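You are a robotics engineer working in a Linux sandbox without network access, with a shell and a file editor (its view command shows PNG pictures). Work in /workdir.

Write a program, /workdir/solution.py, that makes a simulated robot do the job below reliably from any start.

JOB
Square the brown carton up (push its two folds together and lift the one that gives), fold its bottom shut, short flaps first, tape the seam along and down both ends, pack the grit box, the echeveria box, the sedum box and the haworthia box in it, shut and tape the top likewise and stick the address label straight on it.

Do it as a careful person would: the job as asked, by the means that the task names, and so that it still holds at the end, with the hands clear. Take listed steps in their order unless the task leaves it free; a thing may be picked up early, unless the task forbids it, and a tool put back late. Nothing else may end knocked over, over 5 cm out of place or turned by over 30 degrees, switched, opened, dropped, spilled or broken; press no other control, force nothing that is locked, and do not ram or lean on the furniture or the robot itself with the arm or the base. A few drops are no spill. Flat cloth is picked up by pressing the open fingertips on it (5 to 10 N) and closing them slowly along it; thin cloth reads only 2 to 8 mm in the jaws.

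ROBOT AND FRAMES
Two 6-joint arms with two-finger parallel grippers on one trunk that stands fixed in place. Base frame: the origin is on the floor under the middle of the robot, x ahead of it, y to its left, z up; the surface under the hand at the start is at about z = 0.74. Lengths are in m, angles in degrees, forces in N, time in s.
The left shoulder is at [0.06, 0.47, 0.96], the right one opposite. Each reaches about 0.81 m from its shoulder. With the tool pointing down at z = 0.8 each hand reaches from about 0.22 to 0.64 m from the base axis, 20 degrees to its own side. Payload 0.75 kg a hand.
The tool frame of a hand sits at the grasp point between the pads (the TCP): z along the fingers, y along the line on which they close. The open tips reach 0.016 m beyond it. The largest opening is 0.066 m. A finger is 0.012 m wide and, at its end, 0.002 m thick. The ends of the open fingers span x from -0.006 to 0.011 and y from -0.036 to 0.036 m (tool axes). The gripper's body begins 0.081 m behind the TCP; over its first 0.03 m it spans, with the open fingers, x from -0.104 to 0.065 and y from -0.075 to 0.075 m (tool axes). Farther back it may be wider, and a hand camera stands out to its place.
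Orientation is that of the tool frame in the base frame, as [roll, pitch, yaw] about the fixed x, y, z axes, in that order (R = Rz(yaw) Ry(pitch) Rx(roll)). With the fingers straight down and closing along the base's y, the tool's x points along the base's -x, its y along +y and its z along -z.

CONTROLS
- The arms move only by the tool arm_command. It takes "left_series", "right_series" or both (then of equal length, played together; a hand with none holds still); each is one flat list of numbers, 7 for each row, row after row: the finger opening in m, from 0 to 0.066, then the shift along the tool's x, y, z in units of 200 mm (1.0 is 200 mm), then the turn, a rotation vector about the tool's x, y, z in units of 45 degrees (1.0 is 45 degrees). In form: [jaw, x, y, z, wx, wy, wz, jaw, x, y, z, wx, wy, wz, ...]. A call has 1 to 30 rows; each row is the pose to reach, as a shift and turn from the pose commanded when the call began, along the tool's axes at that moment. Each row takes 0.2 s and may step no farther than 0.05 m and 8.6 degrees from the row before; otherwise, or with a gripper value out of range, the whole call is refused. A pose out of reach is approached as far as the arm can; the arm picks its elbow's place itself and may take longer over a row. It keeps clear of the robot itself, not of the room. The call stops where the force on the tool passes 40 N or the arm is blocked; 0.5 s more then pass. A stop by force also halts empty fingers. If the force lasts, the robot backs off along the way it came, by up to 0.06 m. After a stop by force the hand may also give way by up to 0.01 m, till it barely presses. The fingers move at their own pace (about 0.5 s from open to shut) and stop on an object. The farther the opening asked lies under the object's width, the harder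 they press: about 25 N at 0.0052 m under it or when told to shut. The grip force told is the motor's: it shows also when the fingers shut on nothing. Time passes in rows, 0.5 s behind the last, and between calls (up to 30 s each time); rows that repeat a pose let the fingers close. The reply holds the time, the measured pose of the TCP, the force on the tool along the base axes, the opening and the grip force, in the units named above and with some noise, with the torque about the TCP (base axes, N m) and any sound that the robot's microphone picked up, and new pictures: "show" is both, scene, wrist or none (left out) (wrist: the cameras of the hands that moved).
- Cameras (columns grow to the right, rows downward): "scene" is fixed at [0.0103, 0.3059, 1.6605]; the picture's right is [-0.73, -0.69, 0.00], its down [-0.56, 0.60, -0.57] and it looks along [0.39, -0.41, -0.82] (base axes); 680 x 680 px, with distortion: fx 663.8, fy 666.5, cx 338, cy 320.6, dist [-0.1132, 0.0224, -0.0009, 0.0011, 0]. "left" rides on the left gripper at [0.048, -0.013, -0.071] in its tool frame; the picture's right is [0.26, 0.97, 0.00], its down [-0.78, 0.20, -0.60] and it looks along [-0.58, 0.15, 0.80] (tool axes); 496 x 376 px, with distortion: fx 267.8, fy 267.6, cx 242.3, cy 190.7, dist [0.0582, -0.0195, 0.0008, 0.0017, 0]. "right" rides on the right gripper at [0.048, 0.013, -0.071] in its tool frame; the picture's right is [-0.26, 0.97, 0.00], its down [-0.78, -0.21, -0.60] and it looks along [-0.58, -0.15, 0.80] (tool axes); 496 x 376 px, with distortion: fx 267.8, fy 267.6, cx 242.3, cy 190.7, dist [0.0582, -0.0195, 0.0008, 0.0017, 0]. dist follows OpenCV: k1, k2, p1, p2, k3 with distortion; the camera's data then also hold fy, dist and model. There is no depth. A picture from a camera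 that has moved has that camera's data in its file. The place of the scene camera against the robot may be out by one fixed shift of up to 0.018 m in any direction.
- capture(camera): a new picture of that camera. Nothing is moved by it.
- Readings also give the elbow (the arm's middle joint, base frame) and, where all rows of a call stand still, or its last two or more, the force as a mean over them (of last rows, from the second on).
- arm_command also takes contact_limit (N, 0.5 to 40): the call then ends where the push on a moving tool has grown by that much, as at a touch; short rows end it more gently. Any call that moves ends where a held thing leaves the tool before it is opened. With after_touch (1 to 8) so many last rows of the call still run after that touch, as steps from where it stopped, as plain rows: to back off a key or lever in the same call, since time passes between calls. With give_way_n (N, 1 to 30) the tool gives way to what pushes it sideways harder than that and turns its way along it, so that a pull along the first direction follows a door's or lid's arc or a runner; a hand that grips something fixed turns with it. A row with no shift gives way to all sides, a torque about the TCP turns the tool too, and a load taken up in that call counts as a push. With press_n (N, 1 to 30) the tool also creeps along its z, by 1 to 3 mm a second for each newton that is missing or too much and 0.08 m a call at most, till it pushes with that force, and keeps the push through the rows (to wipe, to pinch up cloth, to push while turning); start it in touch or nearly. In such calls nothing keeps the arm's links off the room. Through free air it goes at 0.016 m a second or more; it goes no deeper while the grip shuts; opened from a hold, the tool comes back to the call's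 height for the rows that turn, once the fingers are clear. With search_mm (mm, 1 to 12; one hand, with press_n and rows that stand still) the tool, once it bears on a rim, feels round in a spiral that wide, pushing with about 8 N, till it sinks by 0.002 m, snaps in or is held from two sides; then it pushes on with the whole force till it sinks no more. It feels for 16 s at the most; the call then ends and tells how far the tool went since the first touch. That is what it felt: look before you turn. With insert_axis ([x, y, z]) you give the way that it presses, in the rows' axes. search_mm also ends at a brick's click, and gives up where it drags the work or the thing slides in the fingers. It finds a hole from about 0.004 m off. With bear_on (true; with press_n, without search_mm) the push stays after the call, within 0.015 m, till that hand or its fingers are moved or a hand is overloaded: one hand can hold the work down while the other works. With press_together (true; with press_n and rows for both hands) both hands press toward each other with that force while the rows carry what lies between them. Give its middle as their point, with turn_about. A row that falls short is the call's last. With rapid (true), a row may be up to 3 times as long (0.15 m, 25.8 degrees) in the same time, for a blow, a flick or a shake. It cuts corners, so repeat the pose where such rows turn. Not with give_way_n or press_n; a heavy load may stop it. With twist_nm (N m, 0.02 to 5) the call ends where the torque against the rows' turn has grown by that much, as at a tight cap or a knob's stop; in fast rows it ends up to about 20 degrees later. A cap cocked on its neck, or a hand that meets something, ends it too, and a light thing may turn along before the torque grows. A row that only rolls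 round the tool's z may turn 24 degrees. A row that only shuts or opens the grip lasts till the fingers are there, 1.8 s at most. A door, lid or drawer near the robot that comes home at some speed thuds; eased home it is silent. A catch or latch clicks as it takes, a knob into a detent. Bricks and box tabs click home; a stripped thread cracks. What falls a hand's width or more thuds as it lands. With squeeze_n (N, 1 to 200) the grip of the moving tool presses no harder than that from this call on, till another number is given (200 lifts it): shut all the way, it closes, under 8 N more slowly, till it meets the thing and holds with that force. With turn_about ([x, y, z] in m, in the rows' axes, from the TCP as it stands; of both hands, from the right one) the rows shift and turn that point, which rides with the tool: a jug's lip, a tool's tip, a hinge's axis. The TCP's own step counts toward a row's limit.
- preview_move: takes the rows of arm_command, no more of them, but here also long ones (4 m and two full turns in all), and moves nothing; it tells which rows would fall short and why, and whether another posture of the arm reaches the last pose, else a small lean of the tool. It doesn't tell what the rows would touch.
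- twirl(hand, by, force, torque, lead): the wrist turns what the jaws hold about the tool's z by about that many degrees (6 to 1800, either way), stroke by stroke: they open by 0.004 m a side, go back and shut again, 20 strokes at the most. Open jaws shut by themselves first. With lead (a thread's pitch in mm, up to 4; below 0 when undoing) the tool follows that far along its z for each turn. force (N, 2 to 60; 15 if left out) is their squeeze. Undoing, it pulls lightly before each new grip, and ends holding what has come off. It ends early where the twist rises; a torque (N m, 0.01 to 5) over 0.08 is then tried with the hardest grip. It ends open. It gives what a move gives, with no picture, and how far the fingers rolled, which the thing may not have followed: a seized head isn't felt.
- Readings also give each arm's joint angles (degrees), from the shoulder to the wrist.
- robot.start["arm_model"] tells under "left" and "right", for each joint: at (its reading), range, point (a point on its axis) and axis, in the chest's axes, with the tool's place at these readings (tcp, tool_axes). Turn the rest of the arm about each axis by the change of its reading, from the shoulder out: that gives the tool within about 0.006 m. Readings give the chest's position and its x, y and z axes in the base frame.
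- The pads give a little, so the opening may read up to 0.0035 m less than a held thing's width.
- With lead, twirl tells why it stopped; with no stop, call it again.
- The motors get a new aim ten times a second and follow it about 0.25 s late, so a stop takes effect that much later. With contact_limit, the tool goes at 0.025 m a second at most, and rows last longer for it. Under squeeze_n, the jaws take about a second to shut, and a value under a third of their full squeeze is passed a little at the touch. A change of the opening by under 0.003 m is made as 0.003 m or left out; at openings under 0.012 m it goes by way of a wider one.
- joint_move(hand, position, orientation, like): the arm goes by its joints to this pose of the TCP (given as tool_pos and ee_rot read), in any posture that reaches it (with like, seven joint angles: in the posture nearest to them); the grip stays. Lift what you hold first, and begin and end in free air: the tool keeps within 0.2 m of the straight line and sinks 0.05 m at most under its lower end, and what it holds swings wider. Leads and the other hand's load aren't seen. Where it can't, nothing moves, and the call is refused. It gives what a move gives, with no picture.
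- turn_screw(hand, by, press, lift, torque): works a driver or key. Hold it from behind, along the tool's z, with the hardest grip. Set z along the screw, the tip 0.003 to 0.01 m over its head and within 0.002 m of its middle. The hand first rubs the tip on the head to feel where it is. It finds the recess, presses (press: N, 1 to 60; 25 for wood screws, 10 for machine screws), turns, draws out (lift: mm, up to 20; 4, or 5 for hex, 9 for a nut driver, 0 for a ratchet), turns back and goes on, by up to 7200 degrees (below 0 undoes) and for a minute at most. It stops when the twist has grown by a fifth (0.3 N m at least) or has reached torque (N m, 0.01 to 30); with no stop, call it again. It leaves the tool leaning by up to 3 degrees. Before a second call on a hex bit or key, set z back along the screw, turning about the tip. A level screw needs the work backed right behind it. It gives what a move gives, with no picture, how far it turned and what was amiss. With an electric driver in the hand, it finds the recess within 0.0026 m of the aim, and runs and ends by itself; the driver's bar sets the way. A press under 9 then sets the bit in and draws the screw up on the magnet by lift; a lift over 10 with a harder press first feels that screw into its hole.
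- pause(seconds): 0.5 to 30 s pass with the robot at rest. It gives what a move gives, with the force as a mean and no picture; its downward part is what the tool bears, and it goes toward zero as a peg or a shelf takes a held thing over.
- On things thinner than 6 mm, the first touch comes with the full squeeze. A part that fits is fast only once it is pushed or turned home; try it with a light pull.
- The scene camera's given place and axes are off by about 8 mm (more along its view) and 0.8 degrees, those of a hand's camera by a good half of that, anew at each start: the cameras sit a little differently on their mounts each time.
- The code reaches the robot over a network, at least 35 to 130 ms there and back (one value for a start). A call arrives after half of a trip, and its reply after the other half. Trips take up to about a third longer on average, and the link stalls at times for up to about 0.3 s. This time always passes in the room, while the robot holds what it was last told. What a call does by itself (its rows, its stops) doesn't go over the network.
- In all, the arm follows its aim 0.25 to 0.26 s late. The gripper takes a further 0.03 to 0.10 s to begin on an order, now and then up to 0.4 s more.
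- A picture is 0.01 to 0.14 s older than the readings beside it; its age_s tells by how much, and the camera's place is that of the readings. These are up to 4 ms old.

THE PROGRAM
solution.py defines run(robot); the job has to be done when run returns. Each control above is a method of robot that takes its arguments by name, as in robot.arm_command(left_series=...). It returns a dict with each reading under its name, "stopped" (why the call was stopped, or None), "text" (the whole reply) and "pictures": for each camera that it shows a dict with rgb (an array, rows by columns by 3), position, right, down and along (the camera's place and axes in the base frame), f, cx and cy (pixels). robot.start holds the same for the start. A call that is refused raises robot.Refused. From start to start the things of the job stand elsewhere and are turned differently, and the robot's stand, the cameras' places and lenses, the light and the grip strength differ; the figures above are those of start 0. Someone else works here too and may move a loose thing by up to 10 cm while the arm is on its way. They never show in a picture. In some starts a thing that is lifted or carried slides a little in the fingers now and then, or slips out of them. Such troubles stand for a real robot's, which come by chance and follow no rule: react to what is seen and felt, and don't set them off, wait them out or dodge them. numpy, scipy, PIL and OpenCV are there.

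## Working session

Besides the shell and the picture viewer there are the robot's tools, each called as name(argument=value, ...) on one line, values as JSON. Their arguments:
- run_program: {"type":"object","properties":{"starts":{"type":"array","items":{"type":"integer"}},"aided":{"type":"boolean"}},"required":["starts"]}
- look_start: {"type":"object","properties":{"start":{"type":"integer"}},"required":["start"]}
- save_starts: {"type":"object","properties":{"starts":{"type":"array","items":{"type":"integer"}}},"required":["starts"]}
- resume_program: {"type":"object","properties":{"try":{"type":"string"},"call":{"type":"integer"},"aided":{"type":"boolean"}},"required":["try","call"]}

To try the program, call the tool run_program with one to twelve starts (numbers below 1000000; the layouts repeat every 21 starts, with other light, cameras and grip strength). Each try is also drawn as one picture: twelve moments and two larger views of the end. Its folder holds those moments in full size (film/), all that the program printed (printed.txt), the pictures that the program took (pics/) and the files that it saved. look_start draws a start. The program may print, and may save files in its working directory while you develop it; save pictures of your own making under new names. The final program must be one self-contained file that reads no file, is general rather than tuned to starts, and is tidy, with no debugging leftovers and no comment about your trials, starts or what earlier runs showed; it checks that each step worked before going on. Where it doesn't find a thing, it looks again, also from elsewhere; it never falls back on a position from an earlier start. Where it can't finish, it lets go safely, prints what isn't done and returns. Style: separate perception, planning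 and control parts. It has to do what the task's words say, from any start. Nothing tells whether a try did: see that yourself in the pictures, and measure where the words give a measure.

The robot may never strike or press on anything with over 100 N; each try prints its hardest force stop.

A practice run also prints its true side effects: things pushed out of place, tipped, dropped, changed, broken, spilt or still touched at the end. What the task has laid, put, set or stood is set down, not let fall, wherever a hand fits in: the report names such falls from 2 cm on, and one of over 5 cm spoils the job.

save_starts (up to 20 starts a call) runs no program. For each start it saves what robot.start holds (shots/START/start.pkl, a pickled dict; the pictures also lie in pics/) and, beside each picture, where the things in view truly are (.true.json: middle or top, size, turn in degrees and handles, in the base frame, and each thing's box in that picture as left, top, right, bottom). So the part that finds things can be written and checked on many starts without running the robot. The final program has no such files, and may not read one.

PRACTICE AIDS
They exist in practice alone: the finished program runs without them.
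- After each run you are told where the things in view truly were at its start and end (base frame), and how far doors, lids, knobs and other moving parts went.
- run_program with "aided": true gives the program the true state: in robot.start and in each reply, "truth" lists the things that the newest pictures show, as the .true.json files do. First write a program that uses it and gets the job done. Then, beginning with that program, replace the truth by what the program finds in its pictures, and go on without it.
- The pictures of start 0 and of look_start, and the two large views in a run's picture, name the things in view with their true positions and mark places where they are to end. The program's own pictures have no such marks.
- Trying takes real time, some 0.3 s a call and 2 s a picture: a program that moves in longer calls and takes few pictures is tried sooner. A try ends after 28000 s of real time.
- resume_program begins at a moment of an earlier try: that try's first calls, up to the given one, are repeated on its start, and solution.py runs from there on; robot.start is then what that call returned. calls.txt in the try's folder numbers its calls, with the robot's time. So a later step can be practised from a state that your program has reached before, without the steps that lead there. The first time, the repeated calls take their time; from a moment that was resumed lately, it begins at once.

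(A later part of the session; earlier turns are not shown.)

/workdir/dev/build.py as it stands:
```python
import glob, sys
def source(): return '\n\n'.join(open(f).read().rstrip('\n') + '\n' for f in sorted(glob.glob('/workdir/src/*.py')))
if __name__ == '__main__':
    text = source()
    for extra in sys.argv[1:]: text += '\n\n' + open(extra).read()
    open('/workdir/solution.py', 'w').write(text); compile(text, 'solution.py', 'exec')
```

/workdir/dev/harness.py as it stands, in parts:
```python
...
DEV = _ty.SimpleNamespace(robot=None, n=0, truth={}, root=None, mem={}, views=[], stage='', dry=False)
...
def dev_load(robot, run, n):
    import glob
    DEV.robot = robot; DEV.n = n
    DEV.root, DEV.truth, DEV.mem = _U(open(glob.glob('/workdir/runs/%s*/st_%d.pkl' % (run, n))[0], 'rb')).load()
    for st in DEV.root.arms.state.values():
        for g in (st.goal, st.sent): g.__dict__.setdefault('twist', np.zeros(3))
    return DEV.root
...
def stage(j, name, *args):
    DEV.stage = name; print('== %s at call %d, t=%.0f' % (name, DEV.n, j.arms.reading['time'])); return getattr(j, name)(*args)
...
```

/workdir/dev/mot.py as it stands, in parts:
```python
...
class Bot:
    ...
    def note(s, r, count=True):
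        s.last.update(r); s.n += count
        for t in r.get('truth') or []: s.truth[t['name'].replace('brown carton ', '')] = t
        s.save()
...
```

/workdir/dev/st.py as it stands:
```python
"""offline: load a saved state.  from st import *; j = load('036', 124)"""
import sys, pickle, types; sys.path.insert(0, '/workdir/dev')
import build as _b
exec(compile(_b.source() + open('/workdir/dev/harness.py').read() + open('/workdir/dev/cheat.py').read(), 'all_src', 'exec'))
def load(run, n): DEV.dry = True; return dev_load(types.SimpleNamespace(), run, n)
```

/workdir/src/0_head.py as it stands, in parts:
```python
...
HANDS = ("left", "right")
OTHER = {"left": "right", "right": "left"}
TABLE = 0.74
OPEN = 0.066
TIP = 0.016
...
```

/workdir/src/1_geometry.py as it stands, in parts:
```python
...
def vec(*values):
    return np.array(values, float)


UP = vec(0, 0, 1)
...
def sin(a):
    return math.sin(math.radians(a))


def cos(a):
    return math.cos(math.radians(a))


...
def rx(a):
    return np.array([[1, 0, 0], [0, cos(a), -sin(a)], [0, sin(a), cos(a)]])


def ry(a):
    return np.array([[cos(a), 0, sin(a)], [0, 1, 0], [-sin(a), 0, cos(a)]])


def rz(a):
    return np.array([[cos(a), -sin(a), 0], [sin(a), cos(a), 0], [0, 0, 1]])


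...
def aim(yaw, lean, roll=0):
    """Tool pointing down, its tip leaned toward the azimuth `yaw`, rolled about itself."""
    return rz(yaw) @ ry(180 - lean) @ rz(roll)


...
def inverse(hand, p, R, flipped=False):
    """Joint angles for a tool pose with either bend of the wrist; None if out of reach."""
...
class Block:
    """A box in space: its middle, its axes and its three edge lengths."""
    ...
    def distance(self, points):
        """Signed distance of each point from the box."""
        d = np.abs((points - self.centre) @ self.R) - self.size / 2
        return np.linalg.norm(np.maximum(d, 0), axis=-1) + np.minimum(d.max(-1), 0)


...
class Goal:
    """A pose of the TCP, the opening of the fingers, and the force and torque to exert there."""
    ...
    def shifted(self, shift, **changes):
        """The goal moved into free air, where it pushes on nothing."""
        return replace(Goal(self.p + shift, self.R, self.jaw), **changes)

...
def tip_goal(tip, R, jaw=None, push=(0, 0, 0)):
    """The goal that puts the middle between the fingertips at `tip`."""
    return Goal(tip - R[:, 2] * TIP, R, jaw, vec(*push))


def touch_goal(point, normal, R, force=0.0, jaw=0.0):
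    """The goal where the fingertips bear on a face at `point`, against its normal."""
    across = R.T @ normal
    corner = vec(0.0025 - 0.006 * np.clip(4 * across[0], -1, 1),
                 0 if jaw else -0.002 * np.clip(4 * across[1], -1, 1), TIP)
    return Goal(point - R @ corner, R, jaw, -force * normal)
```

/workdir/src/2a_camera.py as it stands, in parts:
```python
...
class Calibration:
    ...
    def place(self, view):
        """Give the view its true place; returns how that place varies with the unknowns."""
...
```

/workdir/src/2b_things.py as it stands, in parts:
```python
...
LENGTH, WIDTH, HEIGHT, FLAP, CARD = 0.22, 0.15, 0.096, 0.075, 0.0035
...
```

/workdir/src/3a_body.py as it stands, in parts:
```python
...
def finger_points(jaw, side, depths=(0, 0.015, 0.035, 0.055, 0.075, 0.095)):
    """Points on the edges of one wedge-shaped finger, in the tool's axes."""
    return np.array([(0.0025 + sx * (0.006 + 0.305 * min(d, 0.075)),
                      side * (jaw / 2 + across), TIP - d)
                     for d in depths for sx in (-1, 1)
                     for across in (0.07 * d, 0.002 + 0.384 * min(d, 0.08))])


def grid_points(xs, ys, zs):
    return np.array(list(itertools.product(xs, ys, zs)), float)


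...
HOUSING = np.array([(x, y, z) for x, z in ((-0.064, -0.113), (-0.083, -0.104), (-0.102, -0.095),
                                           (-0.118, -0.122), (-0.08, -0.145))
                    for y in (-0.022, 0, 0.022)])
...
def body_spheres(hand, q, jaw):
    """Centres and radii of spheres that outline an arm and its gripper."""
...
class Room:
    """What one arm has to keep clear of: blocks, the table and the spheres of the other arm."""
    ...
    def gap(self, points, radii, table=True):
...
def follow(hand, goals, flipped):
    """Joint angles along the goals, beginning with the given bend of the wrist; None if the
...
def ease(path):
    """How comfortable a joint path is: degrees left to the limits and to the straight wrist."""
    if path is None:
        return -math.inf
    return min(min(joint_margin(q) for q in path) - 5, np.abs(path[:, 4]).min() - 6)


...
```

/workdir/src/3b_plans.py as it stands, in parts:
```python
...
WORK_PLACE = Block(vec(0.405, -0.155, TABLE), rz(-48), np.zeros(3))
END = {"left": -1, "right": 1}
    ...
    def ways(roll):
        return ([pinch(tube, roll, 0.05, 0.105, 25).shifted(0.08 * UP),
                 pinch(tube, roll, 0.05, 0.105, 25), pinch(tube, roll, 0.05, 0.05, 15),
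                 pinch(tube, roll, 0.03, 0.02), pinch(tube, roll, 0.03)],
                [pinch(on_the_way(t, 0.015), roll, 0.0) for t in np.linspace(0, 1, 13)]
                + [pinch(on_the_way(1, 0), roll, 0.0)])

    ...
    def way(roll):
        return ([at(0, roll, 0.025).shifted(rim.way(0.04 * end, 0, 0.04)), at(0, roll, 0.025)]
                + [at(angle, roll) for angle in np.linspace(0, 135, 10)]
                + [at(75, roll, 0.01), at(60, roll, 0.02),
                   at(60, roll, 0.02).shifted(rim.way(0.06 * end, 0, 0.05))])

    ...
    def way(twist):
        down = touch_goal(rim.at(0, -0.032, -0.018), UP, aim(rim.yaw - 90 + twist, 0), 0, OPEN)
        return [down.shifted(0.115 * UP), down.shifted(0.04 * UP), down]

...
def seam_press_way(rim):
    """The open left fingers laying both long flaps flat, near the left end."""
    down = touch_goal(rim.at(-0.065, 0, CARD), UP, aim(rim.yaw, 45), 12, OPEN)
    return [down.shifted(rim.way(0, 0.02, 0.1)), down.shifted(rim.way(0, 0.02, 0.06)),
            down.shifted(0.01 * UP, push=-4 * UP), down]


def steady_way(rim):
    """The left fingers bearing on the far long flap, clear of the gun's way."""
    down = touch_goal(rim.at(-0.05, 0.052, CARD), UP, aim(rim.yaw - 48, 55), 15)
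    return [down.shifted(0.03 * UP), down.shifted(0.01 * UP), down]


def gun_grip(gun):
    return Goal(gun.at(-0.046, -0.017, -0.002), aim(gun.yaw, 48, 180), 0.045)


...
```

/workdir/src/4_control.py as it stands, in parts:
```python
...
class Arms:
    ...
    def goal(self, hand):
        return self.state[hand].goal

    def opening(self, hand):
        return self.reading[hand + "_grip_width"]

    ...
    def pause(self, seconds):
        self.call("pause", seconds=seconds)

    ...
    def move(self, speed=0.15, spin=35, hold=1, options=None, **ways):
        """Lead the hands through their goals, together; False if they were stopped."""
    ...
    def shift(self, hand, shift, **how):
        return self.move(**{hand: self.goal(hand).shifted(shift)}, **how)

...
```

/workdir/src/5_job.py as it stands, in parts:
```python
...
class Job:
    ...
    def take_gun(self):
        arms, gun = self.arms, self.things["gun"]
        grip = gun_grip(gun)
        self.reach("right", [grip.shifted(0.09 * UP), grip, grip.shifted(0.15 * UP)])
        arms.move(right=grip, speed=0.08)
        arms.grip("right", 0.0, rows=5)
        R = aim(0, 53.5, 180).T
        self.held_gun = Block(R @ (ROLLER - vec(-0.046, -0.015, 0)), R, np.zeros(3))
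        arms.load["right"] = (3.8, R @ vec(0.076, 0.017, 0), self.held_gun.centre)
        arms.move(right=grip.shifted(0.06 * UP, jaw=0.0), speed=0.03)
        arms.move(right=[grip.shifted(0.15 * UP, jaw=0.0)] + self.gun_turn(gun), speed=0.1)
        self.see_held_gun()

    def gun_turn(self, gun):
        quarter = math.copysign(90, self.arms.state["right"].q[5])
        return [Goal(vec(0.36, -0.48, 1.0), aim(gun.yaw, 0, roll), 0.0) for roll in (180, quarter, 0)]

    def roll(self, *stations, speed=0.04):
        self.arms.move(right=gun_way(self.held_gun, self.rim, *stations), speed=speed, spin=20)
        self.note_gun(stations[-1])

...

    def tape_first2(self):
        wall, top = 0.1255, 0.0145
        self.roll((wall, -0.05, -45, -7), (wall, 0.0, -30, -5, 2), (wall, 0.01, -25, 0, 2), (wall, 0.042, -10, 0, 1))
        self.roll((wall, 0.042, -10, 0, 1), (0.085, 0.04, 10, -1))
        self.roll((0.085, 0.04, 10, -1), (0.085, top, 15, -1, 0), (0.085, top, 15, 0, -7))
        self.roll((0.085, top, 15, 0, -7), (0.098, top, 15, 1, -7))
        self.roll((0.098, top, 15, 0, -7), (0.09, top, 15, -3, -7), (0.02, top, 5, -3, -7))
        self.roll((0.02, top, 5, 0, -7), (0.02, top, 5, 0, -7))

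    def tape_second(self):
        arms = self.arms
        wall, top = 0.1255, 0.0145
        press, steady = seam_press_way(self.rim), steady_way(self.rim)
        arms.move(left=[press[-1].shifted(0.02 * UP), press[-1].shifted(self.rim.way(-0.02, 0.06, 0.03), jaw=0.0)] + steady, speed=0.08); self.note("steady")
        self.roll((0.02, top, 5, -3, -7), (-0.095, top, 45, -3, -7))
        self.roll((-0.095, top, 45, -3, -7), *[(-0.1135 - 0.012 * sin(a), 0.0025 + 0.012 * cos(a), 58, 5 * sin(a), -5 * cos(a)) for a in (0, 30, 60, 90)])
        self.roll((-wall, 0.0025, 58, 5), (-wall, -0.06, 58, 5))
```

View /workdir/tmp/m.png

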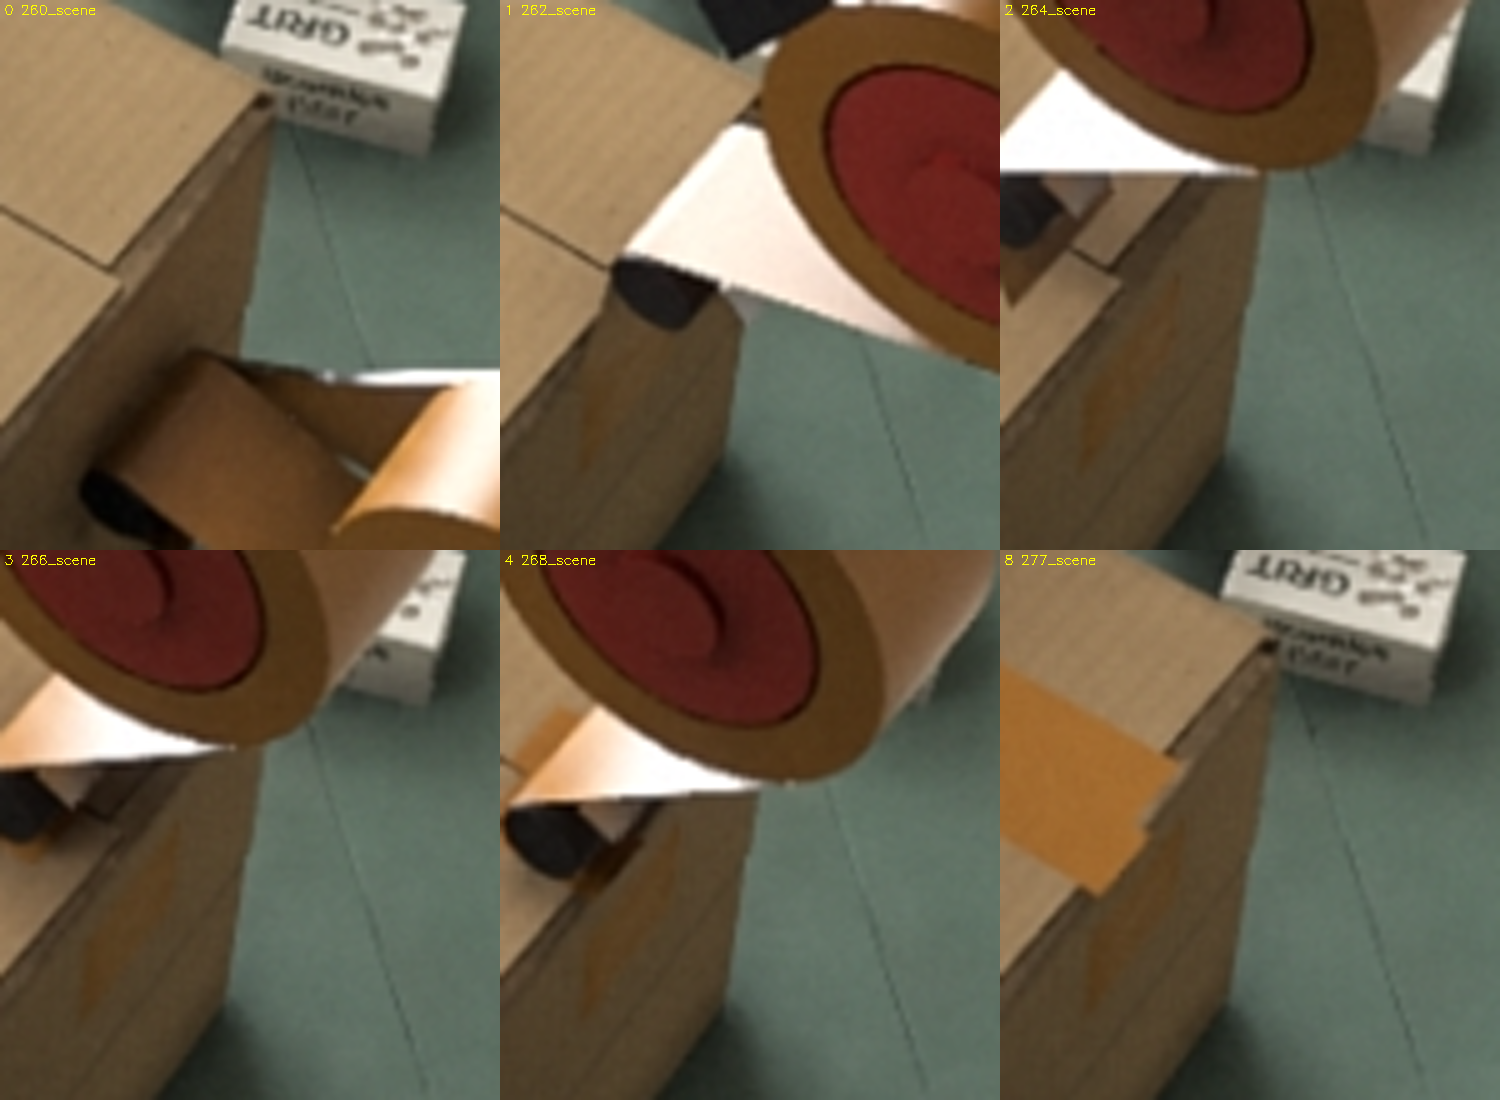

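```bash
cd /workdir; ls runs/034_start13/pics/*.png runs/035_start13/pics/*.png | tr '\n' ' '; cat runs/035_start13/printed.txt | cut -c1-200; python3 dev/crop.py 034 4 2.6 290 250 440 400
```

```text
runs/034_start13/pics/177_scene.png runs/034_start13/pics/178_scene.png runs/034_start13/pics/180_scene.png runs/034_start13/pics/182_scene.png runs/034_start13/pics/184_scene.png runs/034_start13/pics/186_scene.png runs/034_start13/pics/188_scene.png runs/034_start13/pics/190_scene.png runs/034_start13/pics/191_left.png runs/035_start13/pics/193_scene.png runs/035_start13/pics/195_scene.png runs/035_start13/pics/197_scene.png runs/035_start13/pics/199_scene.png runs/035_start13/pics/201_scene.png runs/035_start13/pics/203_scene.png runs/035_start13/pics/205_scene.png runs/035_start13/pics/207_scene.png runs/035_start13/pics/209_scene.png runs/035_start13/pics/211_scene.png runs/035_start13/pics/213_scene.png runs/035_start13/pics/214_left.png 150 start fresh lam 51.1 inplane -0.0 tcp in gun [-45. -13.   0.] roller in tool [117.  38. 145.] e [-7.  6.  1.] turn [-1.5  0.3 -0.3] w 0.0220
      roller [20. -8. 15.] [ 19. -11.  14.] pitch 9 bbf=90 fbf=90 lbf=90 lw=89 rbf=90 [ 0.4   -0.128  0.864]
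152 k -15 fresh lam 50.1 inplane 1.7 tcp in gun [-46. -14.   0.] roller in tool [119.  42. 143.] e [ 1. -4.  1.] turn [ 0.5 -0.6 -2. ] w 0.0220
      roller [29.  1. 13.] [22. -5. 14.] pitch -15 bbf=90 fbf=90 lbf=90 lw=89 rbf=90 [ 0.4   -0.128  0.864]
154 k -25 fresh lam 50.2 inplane 5.0 tcp in gun [-46. -16.   0.] roller in tool [117.  51. 141.] e [ 2. -6. -2.] turn [ 1.3 -0.3 -3.4] w 0.0227
      roller [34.  1.  7.] [21. -6. 14.] pitch -27 bbf=90 fbf=90 lbf=90 lw=89 rbf=90 [ 0.4   -0.128  0.864]
156 k -32 fresh lam 50.2 inplane 5.8 tcp in gun [-47. -17.   0.] roller in tool [118.  53. 141.] e [ 1. -6. -3.] turn [ 1.1 -0.2 -3.7] w 0.0230
      roller [34. -0.  4.] [21. -7. 14.] pitch -35 bbf=90 fbf=90 lbf=90 lw=89 rbf=90 [ 0.4   -0.128  0.864]
158 k -39 fresh lam 49.5 inplane 6.3 tcp in gun [-47. -17.   0.] roller in tool [119.  55. 140.] e [ 0. -6. -3.] turn [ 1.3 -0.1 -3.9] w 0.0230
      roller [34. -2.  2.] [ 21. -11.  15.] pitch -42 bbf=90 fbf=90 lbf=90 lw=89 rbf=90? [ 0.4   -0.128  0.864]
160 k -46 fresh lam 49.5 inplane 6.6 tcp in gun [-47. -17.   1.] roller in tool [119.  55. 139.] e [  5. -12.   5.] turn [ 1.7 -1.4 -5. ] w 0.0230
      roller [41.  7.  7.] [28. -2. 22.] pitch -48 bbf=90 fbf=90 lbf=90 lw=89 rbf=90? [ 0.4   -0.128  0.864]
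162 k -53 fresh lam 48.4 inplane 6.4 tcp in gun [-47. -18.   0.] roller in tool [122.  53. 138.] e [  9. -17.  12.] turn [ 1.4 -2.7 -4.4] w 0.0230
      roller [44. 13. 15.] [35.  1. 29.] pitch -56 bbf=90 fbf=90 lbf=90 lw=89 rbf=90 [ 0.4   -0.128  0.864]
164 k -60 fresh lam 46.9 inplane 7.1 tcp in gun [-47. -19.  -1.] roller in tool [125.  55. 133.] e [ 13. -25.  15.] turn [ 1.  -4.5 -3.6] w 0.0238
      roller [51. 23. 20.] [43.  4. 37.] pitch -64 bbf=90 fbf=90 lbf=90 lw=89 rbf=90 [ 0.401 -0.128  0.864]
166 lift fresh lam 51.6 inplane 0.2 tcp in gun [-46. -17.   0.] roller in tool [117.  34. 147.] e [2. 1. 2.] turn [-1.  -0.2  1.6] w 0.0220
      roller [17.  3. 67.] [17.  1. 64.] pitch -52 bbf=90 fbf=90 lbf=90 lw=89 rbf=90? [ 0.401 -0.128  0.864]
168 left off fresh lam 51.4 inplane 0.3 tcp in gun [-46. -17.  -0.] roller in tool [117.  35. 147.] e [3. 1. 2.] turn [-0.9 -0.3  1.5] w 0.0220
      roller [17.  4. 67.] [17.  1. 65.] pitch -52 bbf=90 fbf=90 lbf=90 lw=89 rbf=90? [ 0.396 -0.124  0.864]
```

View /workdir/tmp/m.png

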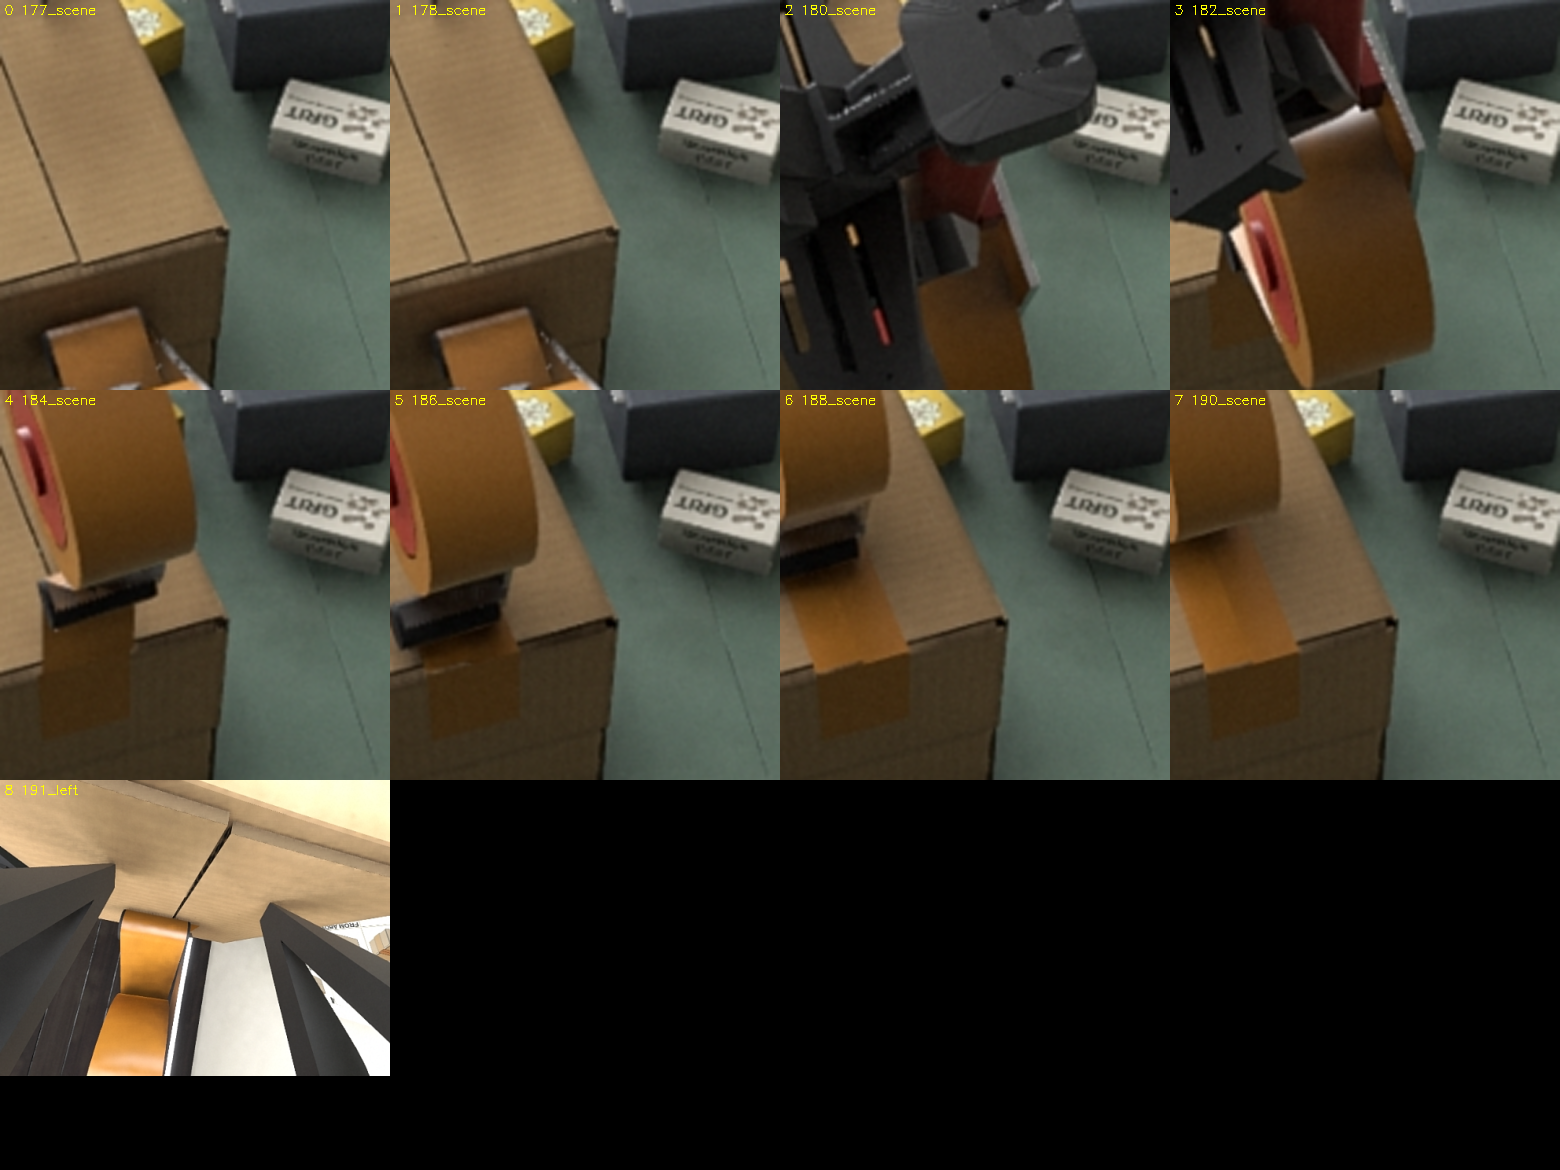

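```bash
cd /workdir
cat > tmp/k.py <<'E'
from st import *
j=load('041',232); rim=j.rim
print(rim.centre, rim.yaw, {k:(b.centre.round(3),round(b.yaw)) for k,b in j.things.items()})
def turn_ways(start, place, roller, lean0, lean1, sense, mid, myaw, tipyaw, tiplean):
    # start/place: Block at the centre of the walls, z up
    other=OTHER[roller]; e=END[roller]
    def at(c,yaw,roll,lean,force=8,away=0):
        K=rz(yaw)
        R=K@rx(roll)@aim(90+90*e,90-lean,180)
        n=K[:,0]*e
        a=Goal(c+n*(0.1135+away)-R[:,2]*TIP,R,OPEN,-force*n)
        R2=aim(yaw+90-90*e+tipyaw,90-tiplean,0)
        b=tip_goal(c-n*(0.1135+away),R2,0.0,force*n)
        return {roller:a,other:b}
    c0,c1=start.centre,place.centre
    W=[at(c0,start.yaw,0,lean0,0,.03),at(c0,start.yaw,0,lean0),at(c0+.04*UP,start.yaw,0,lean0),at(mid,myaw,0,0)]
    W+=[at(mid,myaw,sense*r,0) for r in range(20,181,20)]
    W+=[at(c1+.06*UP,place.yaw,180,-lean1),at(c1,place.yaw,180,-lean1),at(c1,place.yaw,180,-lean1,0,.03)]
    return {h:[w[h] for w in W] for h in HANDS}
S=Block(vec(.405,-.155,TABLE+.123),rz(-48),0); P=Block(vec(.405,-.155,TABLE+.055),rz(-48),0)
print(aim(0,70,180)@vec(-.1,0,-.1))
for roller in HANDS:
  for mid,myaw in ((vec(.42,-.14,.945),-48),(vec(.42,-.12,.945),-65),(vec(.42,-.1,.945),-80)):
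    for lean0,lean1 in ((20,30),(35,35)):
      for sense in (1,-1):
        W=turn_ways(S,P,roller,lean0,lean1,sense,mid,myaw,-30 if roller=='left' else 0,35)
        out=[]
        for h in HANDS:
            best=max((follow(h,W[h],f) for f in (0,1)),key=ease)
            g=min(Room([]).gap(*body_spheres(h,q,W[h][0].jaw)) for q in best) if best is not None else -1
            out.append('%s ease %.0f gap %.0f'%(h,ease(best),g*1000))
        print(roller,myaw,lean0,lean1,sense,out)
E
PYTHONPATH=dev python3 tmp/k.py
```

```text
Traceback (most recent call last):
  File "/workdir/tmp/k.py", line 1, in <module>
    from st import *
  File "/workdir/dev/st.py", line 4, in <module>
    exec(compile(_b.source() + open('/workdir/dev/harness.py').read() + open('/workdir/dev/cheat.py').read(), 'all_src', 'exec'))
    ~~~~^^^^^^^^^^^^^^^^^^^^^^^^^^^^^^^^^^^^^^^^^^^^^^^^^^^^^^^^^^^^^^^^^^^^^^^^^^^^^^^^^^^^^^^^^^^^^^^^^^^^^^^^^^^^^^^^^^^^^^^^^
  File "all_src", line 11, in <module>
ModuleNotFoundError: No module named 'cv2'
```

```bash
cd /workdir; echo "PP=$PYTHONPATH"; cat > py <<'E'
#!/bin/sh
PYTHONPATH=/workdir/dev:$PYTHONPATH exec python3 "$@"
E
chmod +x py; ./py tmp/k.py
```

```text
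[ 0.4125 -0.159   0.911 ] -46.63657704161673 {'grit': (array([ 0.615, -0.047,  0.756]), 151), 'echeveria': (array([0.28 , 0.183, 0.76 ]), 100), 'sedum': (array([0.469, 0.041, 0.76 ]), 115), 'haworthia': (array([0.427, 0.211, 0.76 ]), -160), 'gun': (array([ 0.469, -0.556,  0.769]), 10), 'feeder': (array([0.611, 0.07 , 0.777]), -90), 'label': (array([0.578, 0.07 , 0.815]), -90), 'carton': (array([ 0.409, -0.154,  0.856]), -48)}
[-0.1282 -0.     -0.0598]
left -48 20 30 1 ['left ease 5 gap -1', 'right ease 18 gap 48']
left -48 20 30 -1 ['left ease 5 gap -1', 'right ease 18 gap 48']
left -48 35 35 1 ['left ease 5 gap 12', 'right ease 18 gap 48']
left -48 35 35 -1 ['left ease 5 gap 12', 'right ease 18 gap 48']
left -65 20 30 1 ['left ease -18 gap -1', 'right ease 18 gap 48']
left -65 20 30 -1 ['left ease -25 gap -1', 'right ease 18 gap 48']
left -65 35 35 1 ['left ease -18 gap 12', 'right ease 18 gap 48']
left -65 35 35 -1 ['left ease -25 gap 12', 'right ease 18 gap 48']
left -80 20 30 1 ['left ease -36 gap -1', 'right ease 18 gap 48']
left -80 20 30 -1 ['left ease -57 gap -1', 'right ease 18 gap 48']
left -80 35 35 1 ['left ease -36 gap 12', 'right ease 18 gap 48']
left -80 35 35 -1 ['left ease -57 gap 12', 'right ease 18 gap 48']
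right -48 20 30 1 ['left ease 11 gap 17', 'right ease -1 gap 45']
right -48 20 30 -1 ['left ease 11 gap 17', 'right ease -22 gap 45']
right -48 35 35 1 ['left ease 11 gap 17', 'right ease -1 gap 48']
right -48 35 35 -1 ['left ease 11 gap 17', 'right ease -22 gap 48']
right -65 20 30 1 ['left ease -5 gap 17', 'right ease -1 gap 45']
right -65 20 30 -1 ['left ease -5 gap 17', 'right ease -14 gap 45']
right -65 35 35 1 ['left ease -5 gap 17', 'right ease 3 gap 48']
right -65 35 35 -1 ['left ease -5 gap 17', 'right ease -5 gap 48']
right -80 20 30 1 ['left ease -5 gap 17', 'right ease -1 gap 45']
right -80 20 30 -1 ['left ease -5 gap 17', 'right ease -14 gap 45']
right -80 35 35 1 ['left ease -5 gap 17', 'right ease 3 gap 48']
right -80 35 35 -1 ['left ease -5 gap 17', 'right ease -5 gap 48']
```

```bash
cd /workdir; cat > dev/chk.py <<'E'
"""dense clearance checks for designed ways"""
from st import *
import st as _st
def dense(jaw):
    F=[]
    for s in (-1,1):
        e=finger_points(jaw,s,np.linspace(0,0.095,25)).reshape(-1,4,3); F.append(np.linspace(e[:,:,None],e[:,None],6).reshape(-1,3))
    F=np.unique(np.vstack(F).round(4),axis=0)
    B=np.vstack([grid_points(np.linspace(-.035,.015,11),np.linspace(-.075,.075,31),np.linspace(-.081,-.115,8)),
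       grid_points(np.linspace(.015,.066,8),np.linspace(-.024,.024,7),np.linspace(-.078,-.1,5)),
       np.linspace(HOUSING[:,None],HOUSING[None],6).reshape(-1,3), grid_points(np.linspace(-.035,.03,7),np.linspace(-.04,.04,9),np.linspace(-.115,-.2,9))])
    return F,B
def flap_block(rim,side,angle):
    # side: 0 right,1 far,2 left,3 near ; angle>0 inward
    R=rim.R@rz(90*side); half=(LENGTH,WIDTH)[side%2]/2; span=(WIDTH,LENGTH)[side%2]
    F=R@ry(-angle)
    return Block(rim.centre+R@vec(half,0,0)+F@vec(0,0,FLAP/2),F,vec(CARD,span,FLAP))
def wall_blocks(rim):
    return [flap_block(Block(rim.centre,rim.R,0),s,180) for s in range(4)]
def gaps(goal,blocks,jaw=None):
    F,B=dense(goal.jaw if jaw is None else jaw); out=[]
    for P in (F,B):
        W=goal.p+P@goal.R.T; out.append([int(round(b.distance(W).min()*1000)) for b in blocks]+[int((W[:,2].min()-TABLE)*1000)])
    return out
def pair(ways):
    paths={h:max((follow(h,ways[h],f) for f in (0,1)),key=lambda p:min(ease(p),20)) for h in ways}
    out={h:'ease %.0f room %.0f'%(ease(p),1000*min(Room([]).gap(*body_spheres(h,q,ways[h][0].jaw)) for q in p)) if p is not None else None for h,p in paths.items()}
    if len(ways)==2 and all(out.values()):
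        g=[]
        for a,b in zip(*ways.values()):
            S=[body_spheres(h,inverse(h,x.p,x.R),x.jaw) for h,x in zip(ways,(a,b))]; g.append(int(1000*(cdist(S[0][0],S[1][0])-S[0][1][:,None]-S[1][1]).min()))
        out['apart']=min(g)
    return out
E
cat > tmp/k.py <<'E'
from chk import *
rim=Block(vec(.405,-.155,TABLE+.10),rz(-48),0)
def spread(hand,lean,az,roll,x):
    side=1 if hand=='left' else -1; W=[]
    for a in range(0,-101,-20):
        n=rim.way(0,-side*cos(a),-sin(a)); pt=rim.at(x,side*(WIDTH/2-0.055*sin(a)),0.055*cos(a))+n*CARD/2
        W.append(touch_goal(pt,n,aim(rim.yaw+az,lean,roll),3))
    return W
for args in ((45,0,0,0.0),(45,15,0,0.0),(45,0,180,0.01),(50,10,0,0.01),(40,10,0,0.0),(40,10,30,0.0)):
    W=spread('left',*args); print('left',args,pair({'left':W}))
    for a,g in zip(range(0,-101,-20),W): print('    ',a,gaps(g,[flap_block(rim,2,0),flap_block(rim,1,a)]))
L=spread('left',45,10,0,0)
for args in ((0,0,0,0),(20,180,0,0),(20,180,90,0),(20,180,-90,0),(25,200,0,0),(25,200,180,0),(25,200,-90,0)):
    W=spread('right',*args); print('right',args,pair({'left':L,'right':W}),[gaps(g,[flap_block(rim,0,0),flap_block(rim,3,a)]) for a,g in ((0,W[0]),(-100,W[-1]))])
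E
./py tmp/k.py
```

```text
left (45, 0, 0, 0.0) {'left': 'ease 14 room 92'}
     0 [[34, -2, 150], [2, 3, 176]]
     -20 [[37, -2, 152], [3, 7, 177]]
     -40 [[31, 0, 143], [8, 11, 169]]
     -60 [[28, 0, 129], [21, 16, 154]]
     -80 [[32, 0, 111], [19, 23, 137]]
     -100 [[34, 0, 92], [12, 21, 117]]
left (45, 15, 0, 0.0) {'left': 'ease 12 room 92'}
     0 [[26, -2, 147], [-2, 8, 173]]
     -20 [[34, 0, 149], [0, 15, 175]]
     -40 [[36, 0, 143], [2, 22, 169]]
     -60 [[34, 0, 129], [-1, 26, 154]]
     -80 [[35, 0, 111], [0, 26, 137]]
     -100 [[35, 0, 92], [1, 17, 117]]
left (45, 0, 180, 0.01) {'left': 'ease -3 room 92'}
     0 [[41, -2, 150], [24, 22, 159]]
     -20 [[45, -2, 152], [20, 23, 160]]
     -40 [[40, 0, 143], [20, 24, 152]]
     -60 [[37, 0, 129], [20, 26, 137]]
     -80 [[40, 0, 111], [7, 28, 120]]
     -100 [[42, 0, 92], [3, 28, 101]]
left (50, 10, 0, 0.01) {'left': 'ease 12 room 92'}
     0 [[29, -2, 148], [-1, -2, 164]]
     -20 [[36, -2, 150], [2, 3, 166]]
     -40 [[37, 0, 143], [-1, 8, 159]]
     -60 [[37, 0, 129], [-1, 13, 145]]
     -80 [[38, 0, 111], [7, 16, 127]]
     -100 [[38, 0, 92], [0, 9, 108]]
left (40, 10, 0, 0.0) {'left': 'ease 11 room 92'}
     0 [[36, -2, 149], [9, 10, 184]]
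     -20 [[43, -1, 149], [10, 14, 184]]
     -40 [[43, 0, 143], [9, 22, 178]]
     -60 [[38, 0, 129], [2, 29, 164]]
     -80 [[37, 0, 111], [8, 34, 146]]
     -100 [[38, 0, 92], [12, 27, 127]]
left (40, 10, 30, 0.0) {'left': 'ease 10 room 92'}
     0 [[36, -2, 153], [12, 15, 186]]
     -20 [[35, -2, 150], [10, 19, 183]]
     -40 [[29, 0, 141], [20, 24, 174]]
     -60 [[27, 0, 127], [19, 30, 160]]
     -80 [[33, 0, 111], [9, 34, 143]]
     -100 [[34, 0, 92], [4, 31, 125]]
right (0, 0, 0, 0) {'left': 'ease 13 room 92', 'right': 'ease 43 room 92', 'apart': 20} [[[92, -2, 155], [91, 74, 249]], [[83, 0, 92], [44, 87, 186]]]
right (20, 180, 0, 0) {'left': 'ease 13 room 92', 'right': 'ease 48 room 92', 'apart': 31} [[[69, -2, 152], [49, 47, 221]], [[59, 0, 92], [36, 64, 160]]]
right (20, 180, 90, 0) {'left': 'ease 13 room 92', 'right': 'ease 48 room 92', 'apart': 27} [[[67, -1, 154], [46, 45, 220]], [[56, 0, 92], [21, 59, 158]]]
right (20, 180, -90, 0) {'left': 'ease 13 room 92', 'right': 'ease 11 room 92', 'apart': 40} [[[67, -1, 154], [46, 45, 220]], [[56, 0, 92], [46, 64, 158]]]
right (25, 200, 0, 0) {'left': 'ease 13 room 92', 'right': 'ease 35 room 92', 'apart': 20} [[[51, -2, 149], [36, 39, 210]], [[59, 0, 92], [19, 51, 153]]]
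right (25, 200, 180, 0) {'left': 'ease 13 room 92', 'right': 'ease 42 room 92', 'apart': 40} [[[51, -2, 149], [38, 50, 208]], [[59, 0, 92], [-2, 51, 151]]]
right (25, 200, -90, 0) {'left': 'ease 13 room 92', 'right': 'ease 28 room 92', 'apart': 26} [[[54, -2, 153], [35, 37, 210]], [[52, 0, 92], [6, 48, 149]]]
```

```bash
cd /workdir; python3 - <<'E'
import re
p='src/3b_plans.py'; s=open(p).read()
s+='''

def turning_ways(walls, place):
    """The ways of both hands to clamp the carton's end walls, turn it over and set it down.
    The open left fingers roll it; the shut right ones are its pivot."""
    high = place.at(0, 0, 0.205) + vec(0.02, 0.01, 0)
    low = place.at(0, 0, 0.055)

    def clamp(centre, yaw, roll, lean, away=0.0):
        along = rz(yaw)[:, 0]
        reach, force = LENGTH / 2 + CARD / 2 + away, 0 if away else 8
        return (touch_goal(centre - reach * along, -along,
                           rz(yaw) @ rx(roll) @ aim(0, 90 - lean, 180), force, OPEN),
                touch_goal(centre + reach * along, along, aim(yaw + 150, 55), force))

    start = walls.centre, walls.yaw, 0, 30
    steps = {"near": [clamp(*start, 0.05), clamp(*start, 0.008)],
             "clamp": [clamp(*start)],
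             "lift": [clamp(walls.centre + 0.03 * UP, *start[1:]), clamp(high, place.yaw, 0, 0)],
             "roll": [clamp(high, place.yaw, -roll, 0) for roll in range(15, 181, 15)],
             "lower": [clamp(low + 0.07 * UP, place.yaw, 180, -35),
                       clamp(low + 0.008 * UP, place.yaw, 180, -35)],
             "down": [clamp(low - 0.003 * UP, place.yaw, 180, -35)],
             "leave": [clamp(low, place.yaw, 180, -35, 0.015),
                       clamp(low + 0.05 * UP, place.yaw, 180, -35, 0.04)]}
    return {name: dict(zip(HANDS, map(list, zip(*pairs)))) for name, pairs in steps.items()}


def spreading_way(rim, hand):
    """From inside a long flap, with it outward and down, and back up."""
    side = -END[hand]
    R = aim(rim.yaw + 5, 38, 30) if hand == "left" else aim(rim.yaw + 180, 15, -90)

    def at(angle, away=0.0):
        normal = rim.way(0, -side * cos(angle), sin(angle))
        reach = np.interp(angle, (0, 60), (0.062, 0.052))
        point = rim.at(0.015, side * (WIDTH / 2 + reach * sin(angle)), reach * cos(angle))
        return touch_goal(point + normal * (CARD / 2 + away), normal, R,
                          0 if away else np.interp(angle, (0, 25), (0, 4)))

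    return ([at(0, 0.016).shifted(0.05 * UP), at(0, 0.016)]
            + [at(angle) for angle in np.linspace(0, 105, 8)]
            + [at(50, 0.01), at(50, 0.01).shifted(0.07 * UP)])
'''
open(p,'w').write(s)
E
cat > tmp/k.py <<'E'
from chk import *
W=turning_ways(Block(vec(.412,-.159,TABLE+.123),rz(-47),0),WORK_PLACE)
ways={h:sum((w[h] for w in W.values()),[]) for h in HANDS}; print(pair(ways))
for h in HANDS:
    p=max((follow(h,ways[h],f) for f in (0,1)),key=ease)
    for q in p[::5]: print(h,q.round(),round(1000*Room([]).gap(*body_spheres(h,q,ways[h][0].jaw))))
rim=Block(vec(.405,-.155,TABLE+.10),rz(-48),0)
S={h:spreading_way(rim,h) for h in HANDS}; print(pair(S))
for a,g in zip([0,0]+list(np.linspace(0,105,8)),S['left']): print(a,gaps(g,[flap_block(rim,2,0),flap_block(rim,1,-a)]))
E
./py tmp/k.py
```

```text
{'left': 'ease 6 room -11', 'right': 'ease 19 room 42', 'apart': 225}
left [  73.   29.  112. -126.   28.  -36.] -11
left [  70.   30.  104. -131.   28.  -36.] 26
left [  69.   33.  109. -154.   55.   -0.] 39
left [  69.   33.  109. -154.   55.   37.] 27
left [  69.   33.  109. -154.   54.   74.] 68
left [  69.   33.  109. -154.   54.  112.] 74
left [  69.   32.  109. -154.   54.  149.] 77
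left [  70.   31.  103. -128.   25.  141.] 64
left [  70.   42.   99. -126.   22.  141.] 26
right [   2.   43.   78.   55.   81. -122.] 113
right [   7.   33.   85.   56.   78. -116.] 131
right [   8.   32.   82.   56.   80. -111.] 132
right [   8.   32.   82.   56.   80. -111.] 132
right [   7.   34.   89.   58.   75. -120.] 130
right [   7.   45.   91.   61.   69. -132.] 42
{'left': None, 'right': 'ease 5 room 88'}
0 [[89, 40, 210], [74, 75, 247]]
0 [[53, 8, 160], [27, 28, 197]]
0.0 [[53, -2, 160], [27, 23, 197]]
15.0 [[51, -2, 156], [26, 22, 193]]
30.0 [[46, 0, 149], [30, 23, 185]]
45.0 [[42, 0, 138], [36, 26, 175]]
60.0 [[42, 0, 126], [29, 30, 163]]
75.0 [[46, 0, 114], [22, 35, 151]]
90.0 [[49, 0, 101], [16, 37, 138]]
105.0 [[48, 0, 88], [15, 36, 124]]
```

```bash
cd /workdir; sed -i 's/start = walls.centre, walls.yaw, 0, 30/start = walls.centre, walls.yaw, 0, 45/; s/R = aim(rim.yaw + 5, 38, 30) if/R = aim(rim.yaw + 5, 45, 30) if/' src/3b_plans.py; ./py tmp/k.py | grep -v '^right'
```

```text
{'left': 'ease 6 room 22', 'right': 'ease 19 room 42', 'apart': 225}
left [ 71.  26. 104. -66.  19. -97.] 30
left [ 69.  28.  96. -80.  18. -88.] 53
left [  69.   33.  109. -154.   55.   -8.] 50
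left [  69.   33.  109. -154.   55.   29.] 28
left [  69.   33.  109. -154.   54.   67.] 72
left [  69.   33.  109. -154.   54.  104.] 75
left [  69.   32.  109. -154.   54.  142.] 77
left [  70.   30.  106. -141.   34.  153.] 70
left [  70.   40.   99. -123.   21.  138.] 35
{'left': 'ease 9 room 88', 'right': 'ease 5 room 88', 'apart': 18}
0 [[79, 40, 210], [60, 62, 234]]
0 [[42, 7, 160], [15, 16, 184]]
0.0 [[42, -2, 160], [15, 10, 184]]
15.0 [[40, -2, 156], [16, 10, 179]]
30.0 [[36, -1, 148], [24, 11, 172]]
45.0 [[34, 0, 138], [22, 14, 161]]
60.0 [[37, 0, 126], [14, 18, 149]]
75.0 [[41, 0, 114], [7, 23, 138]]
90.0 [[44, 0, 101], [7, 23, 125]]
105.0 [[43, 0, 88], [7, 23, 111]]
```

```bash
cd /workdir; sed -i 's/else aim(rim.yaw + 180, 15, -90)/else aim(rim.yaw + 180, 20, -90)/' src/3b_plans.py; python3 - <<'E'
p='src/5_job.py'; s=open(p).read()
i=s.index('    def tape_first2(self):')
s=s[:i]+'''    def tape_first2(self):
        wall, top = 0.1255, 0.0145
        self.roll((wall, -0.05, -45, -7), (wall, -0.04, -45, -7, 3), (wall, 0.03, -20, -7, 2), (0.105, 0.036, -5, 0, 1))
        self.roll((0.105, 0.036, -5, 0, 1), (0.09, 0.036, 10), (0.09, top, 15), (0.09, top, 15, 0, -7))
        self.roll((0.09, top, 15, 0, -7), (0.085, top, 15, -3, -7), (0.02, top, 5, -3, -7), (0.02, top, 5, 0, -7))

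    def tape_second(self):
        arms = self.arms
        wall, top = 0.1255, 0.0145
        press, steady = seam_press_way(self.rim), steady_way(self.rim)
        arms.move(left=[press[-1].shifted(0.02 * UP), press[-1].shifted(self.rim.way(-0.02, 0.06, 0.03), jaw=0.0)] + steady, speed=0.08); self.note("steady")
        self.roll((0.02, top, 5, -3, -7), (-0.095, top, 45, -3, -7))
        self.roll((-0.095, top, 45, -3, -7), (-0.138, top, 56, -3, -6))
        self.roll((-0.138, top, 56, -3, -6), (-0.138, -0.008, 56), (-wall, -0.01, 56, 6))
        self.roll((-wall, -0.01, 56, 6), (-wall, -0.015, 56, 6, -3), (-wall, -0.06, 56, 6, -3), (-wall, -0.06, 56, 6))

    def cut(self):
        wall = 0.1255
        self.roll((-wall, -0.06, 56, 6), (-wall, -0.06, 40, 6))
        self.roll((-wall, -0.06, 40, 6), (-wall - 0.003, -0.06, 30, 6))
        self.roll((-wall - 0.003, -0.06, 30, 6), (-wall - 0.007, -0.06, 20, 6))
        self.roll((-wall - 0.007, -0.06, 20, 6), (-0.155, -0.055, 25))
        self.roll((-0.155, -0.055, 25), (-0.165, 0.05, 30), speed=0.08)

    def put_gun_back(self):
        arms, gun = self.arms, self.things["gun"]
        self.roll((-0.165, 0.05, 30), (-0.05, 0.07, 10), (0.2, 0.06, 0), speed=0.12)
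        arms.move(left=steady_way(self.rim)[::-1], speed=0.08)
        grip = replace(gun_grip(gun), jaw=0.0)
        arms.move(right=self.gun_turn(gun)[::-1] + [grip.shifted(0.15 * UP), grip.shifted(0.02 * UP)], speed=0.12)
        arms.move(right=grip, speed=0.02); self.note("gun down")
        arms.load["right"] = None
        arms.grip("right", 0.045)
        arms.shift("right", 0.09 * UP, speed=0.08); self.note("gun free")

    def turn_over(self):
        arms, rim = self.arms, self.rim
        self.things["carton"] = Block(rim.at(0, 0, -0.083), rim.R, vec(0.225, 0.155, 0.176))
        ways = turning_ways(Block(rim.at(0, 0, -HEIGHT / 2), rim.R, None), WORK_PLACE)
        for hand in HANDS:
            self.reach(hand, [goal for way in ways.values() for goal in way[hand]])
        for name, way in ways.items():
            arms.move(**way, speed=0.025 if name in ("clamp", "down") else 0.07, spin=30); self.note(name)
        self.see_standing(0.1)

    def spread_flaps(self):
        arms = self.arms
        ways = {hand: spreading_way(self.rim, hand) for hand in HANDS}
        for hand in HANDS:
            self.reach(hand, ways[hand])
        arms.move(**{hand: ways[hand][1] for hand in HANDS}, speed=0.08); self.note("inside")
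        arms.move(**{hand: ways[hand][2:6] for hand in HANDS}, speed=0.04); self.note("half")
        arms.move(**{hand: ways[hand][6:-2] for hand in HANDS}, speed=0.04); self.note("out")
        arms.pause(5)
        arms.move(**{hand: ways[hand][-2:] for hand in HANDS}, speed=0.06); self.note("free")
'''
s=s.replace('aim(0, 53.5, 180).T','aim(0, 49.5, 180).T')
open(p,'w').write(s)
E
cat > tmp/e.py <<'E'
def trial(robot):
    j = dev_load(robot, '040', 220)
    stage(j, 'tape_first2')
    if not DEV.dry: assert j.arms.opening('right') < 0.023
    stage(j, 'tape_second')
    if not DEV.dry: assert j.arms.opening('right') < 0.024
    stage(j, 'cut')
    stage(j, 'put_gun_back')
    DEV.mem['which'] = 'top'
    stage(j, 'turn_over')
    stage(j, 'spread_flaps')
E
./go 20
```

```text
    G['run'](Mock()); print('dry run ok, calls up to', G['DEV'].n)
    ~~~~~~~~^^^^^^^^
  File "/workdir/solution.py", line 1296, in run
    try: trial(robot)
         ~~~~~^^^^^^^
  File "/workdir/solution.py", line 1349, in trial
    stage(j, 'put_gun_back')
    ~~~~~^^^^^^^^^^^^^^^^^^^
  File "/workdir/solution.py", line 1293, in stage
    DEV.stage = name; print('== %s at call %d, t=%.0f' % (name, DEV.n, j.arms.reading['time'])); return getattr(j, name)(*args)
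                                                                                                        ~~~~~~~~~~~~~~~~^^^^^^^
  File "/workdir/solution.py", line 1211, in put_gun_back
    arms.move(right=self.gun_turn(gun)[::-1] + [grip.shifted(0.15 * UP), grip.shifted(0.02 * UP)], speed=0.12)
    ~~~~~~~~~^^^^^^^^^^^^^^^^^^^^^^^^^^^^^^^^^^^^^^^^^^^^^^^^^^^^^^^^^^^^^^^^^^^^^^^^^^^^^^^^^^^^^^^^^^^^^^^^^
  File "/workdir/solution.py", line 968, in move
    states = {hand: self.states_for(hand, way[1:] + way[-1:] * hold)
                    ~~~~~~~~~~~~~~~^^^^^^^^^^^^^^^^^^^^^^^^^^^^^^^^^
  File "/workdir/solution.py", line 980, in states_for
    raise Failure(f"the {hand} arm cannot reach {np.round(goal.p, 3)}")
<run_path>.Failure: the right arm cannot reach [ 0.36 -0.48  1.  ]
```

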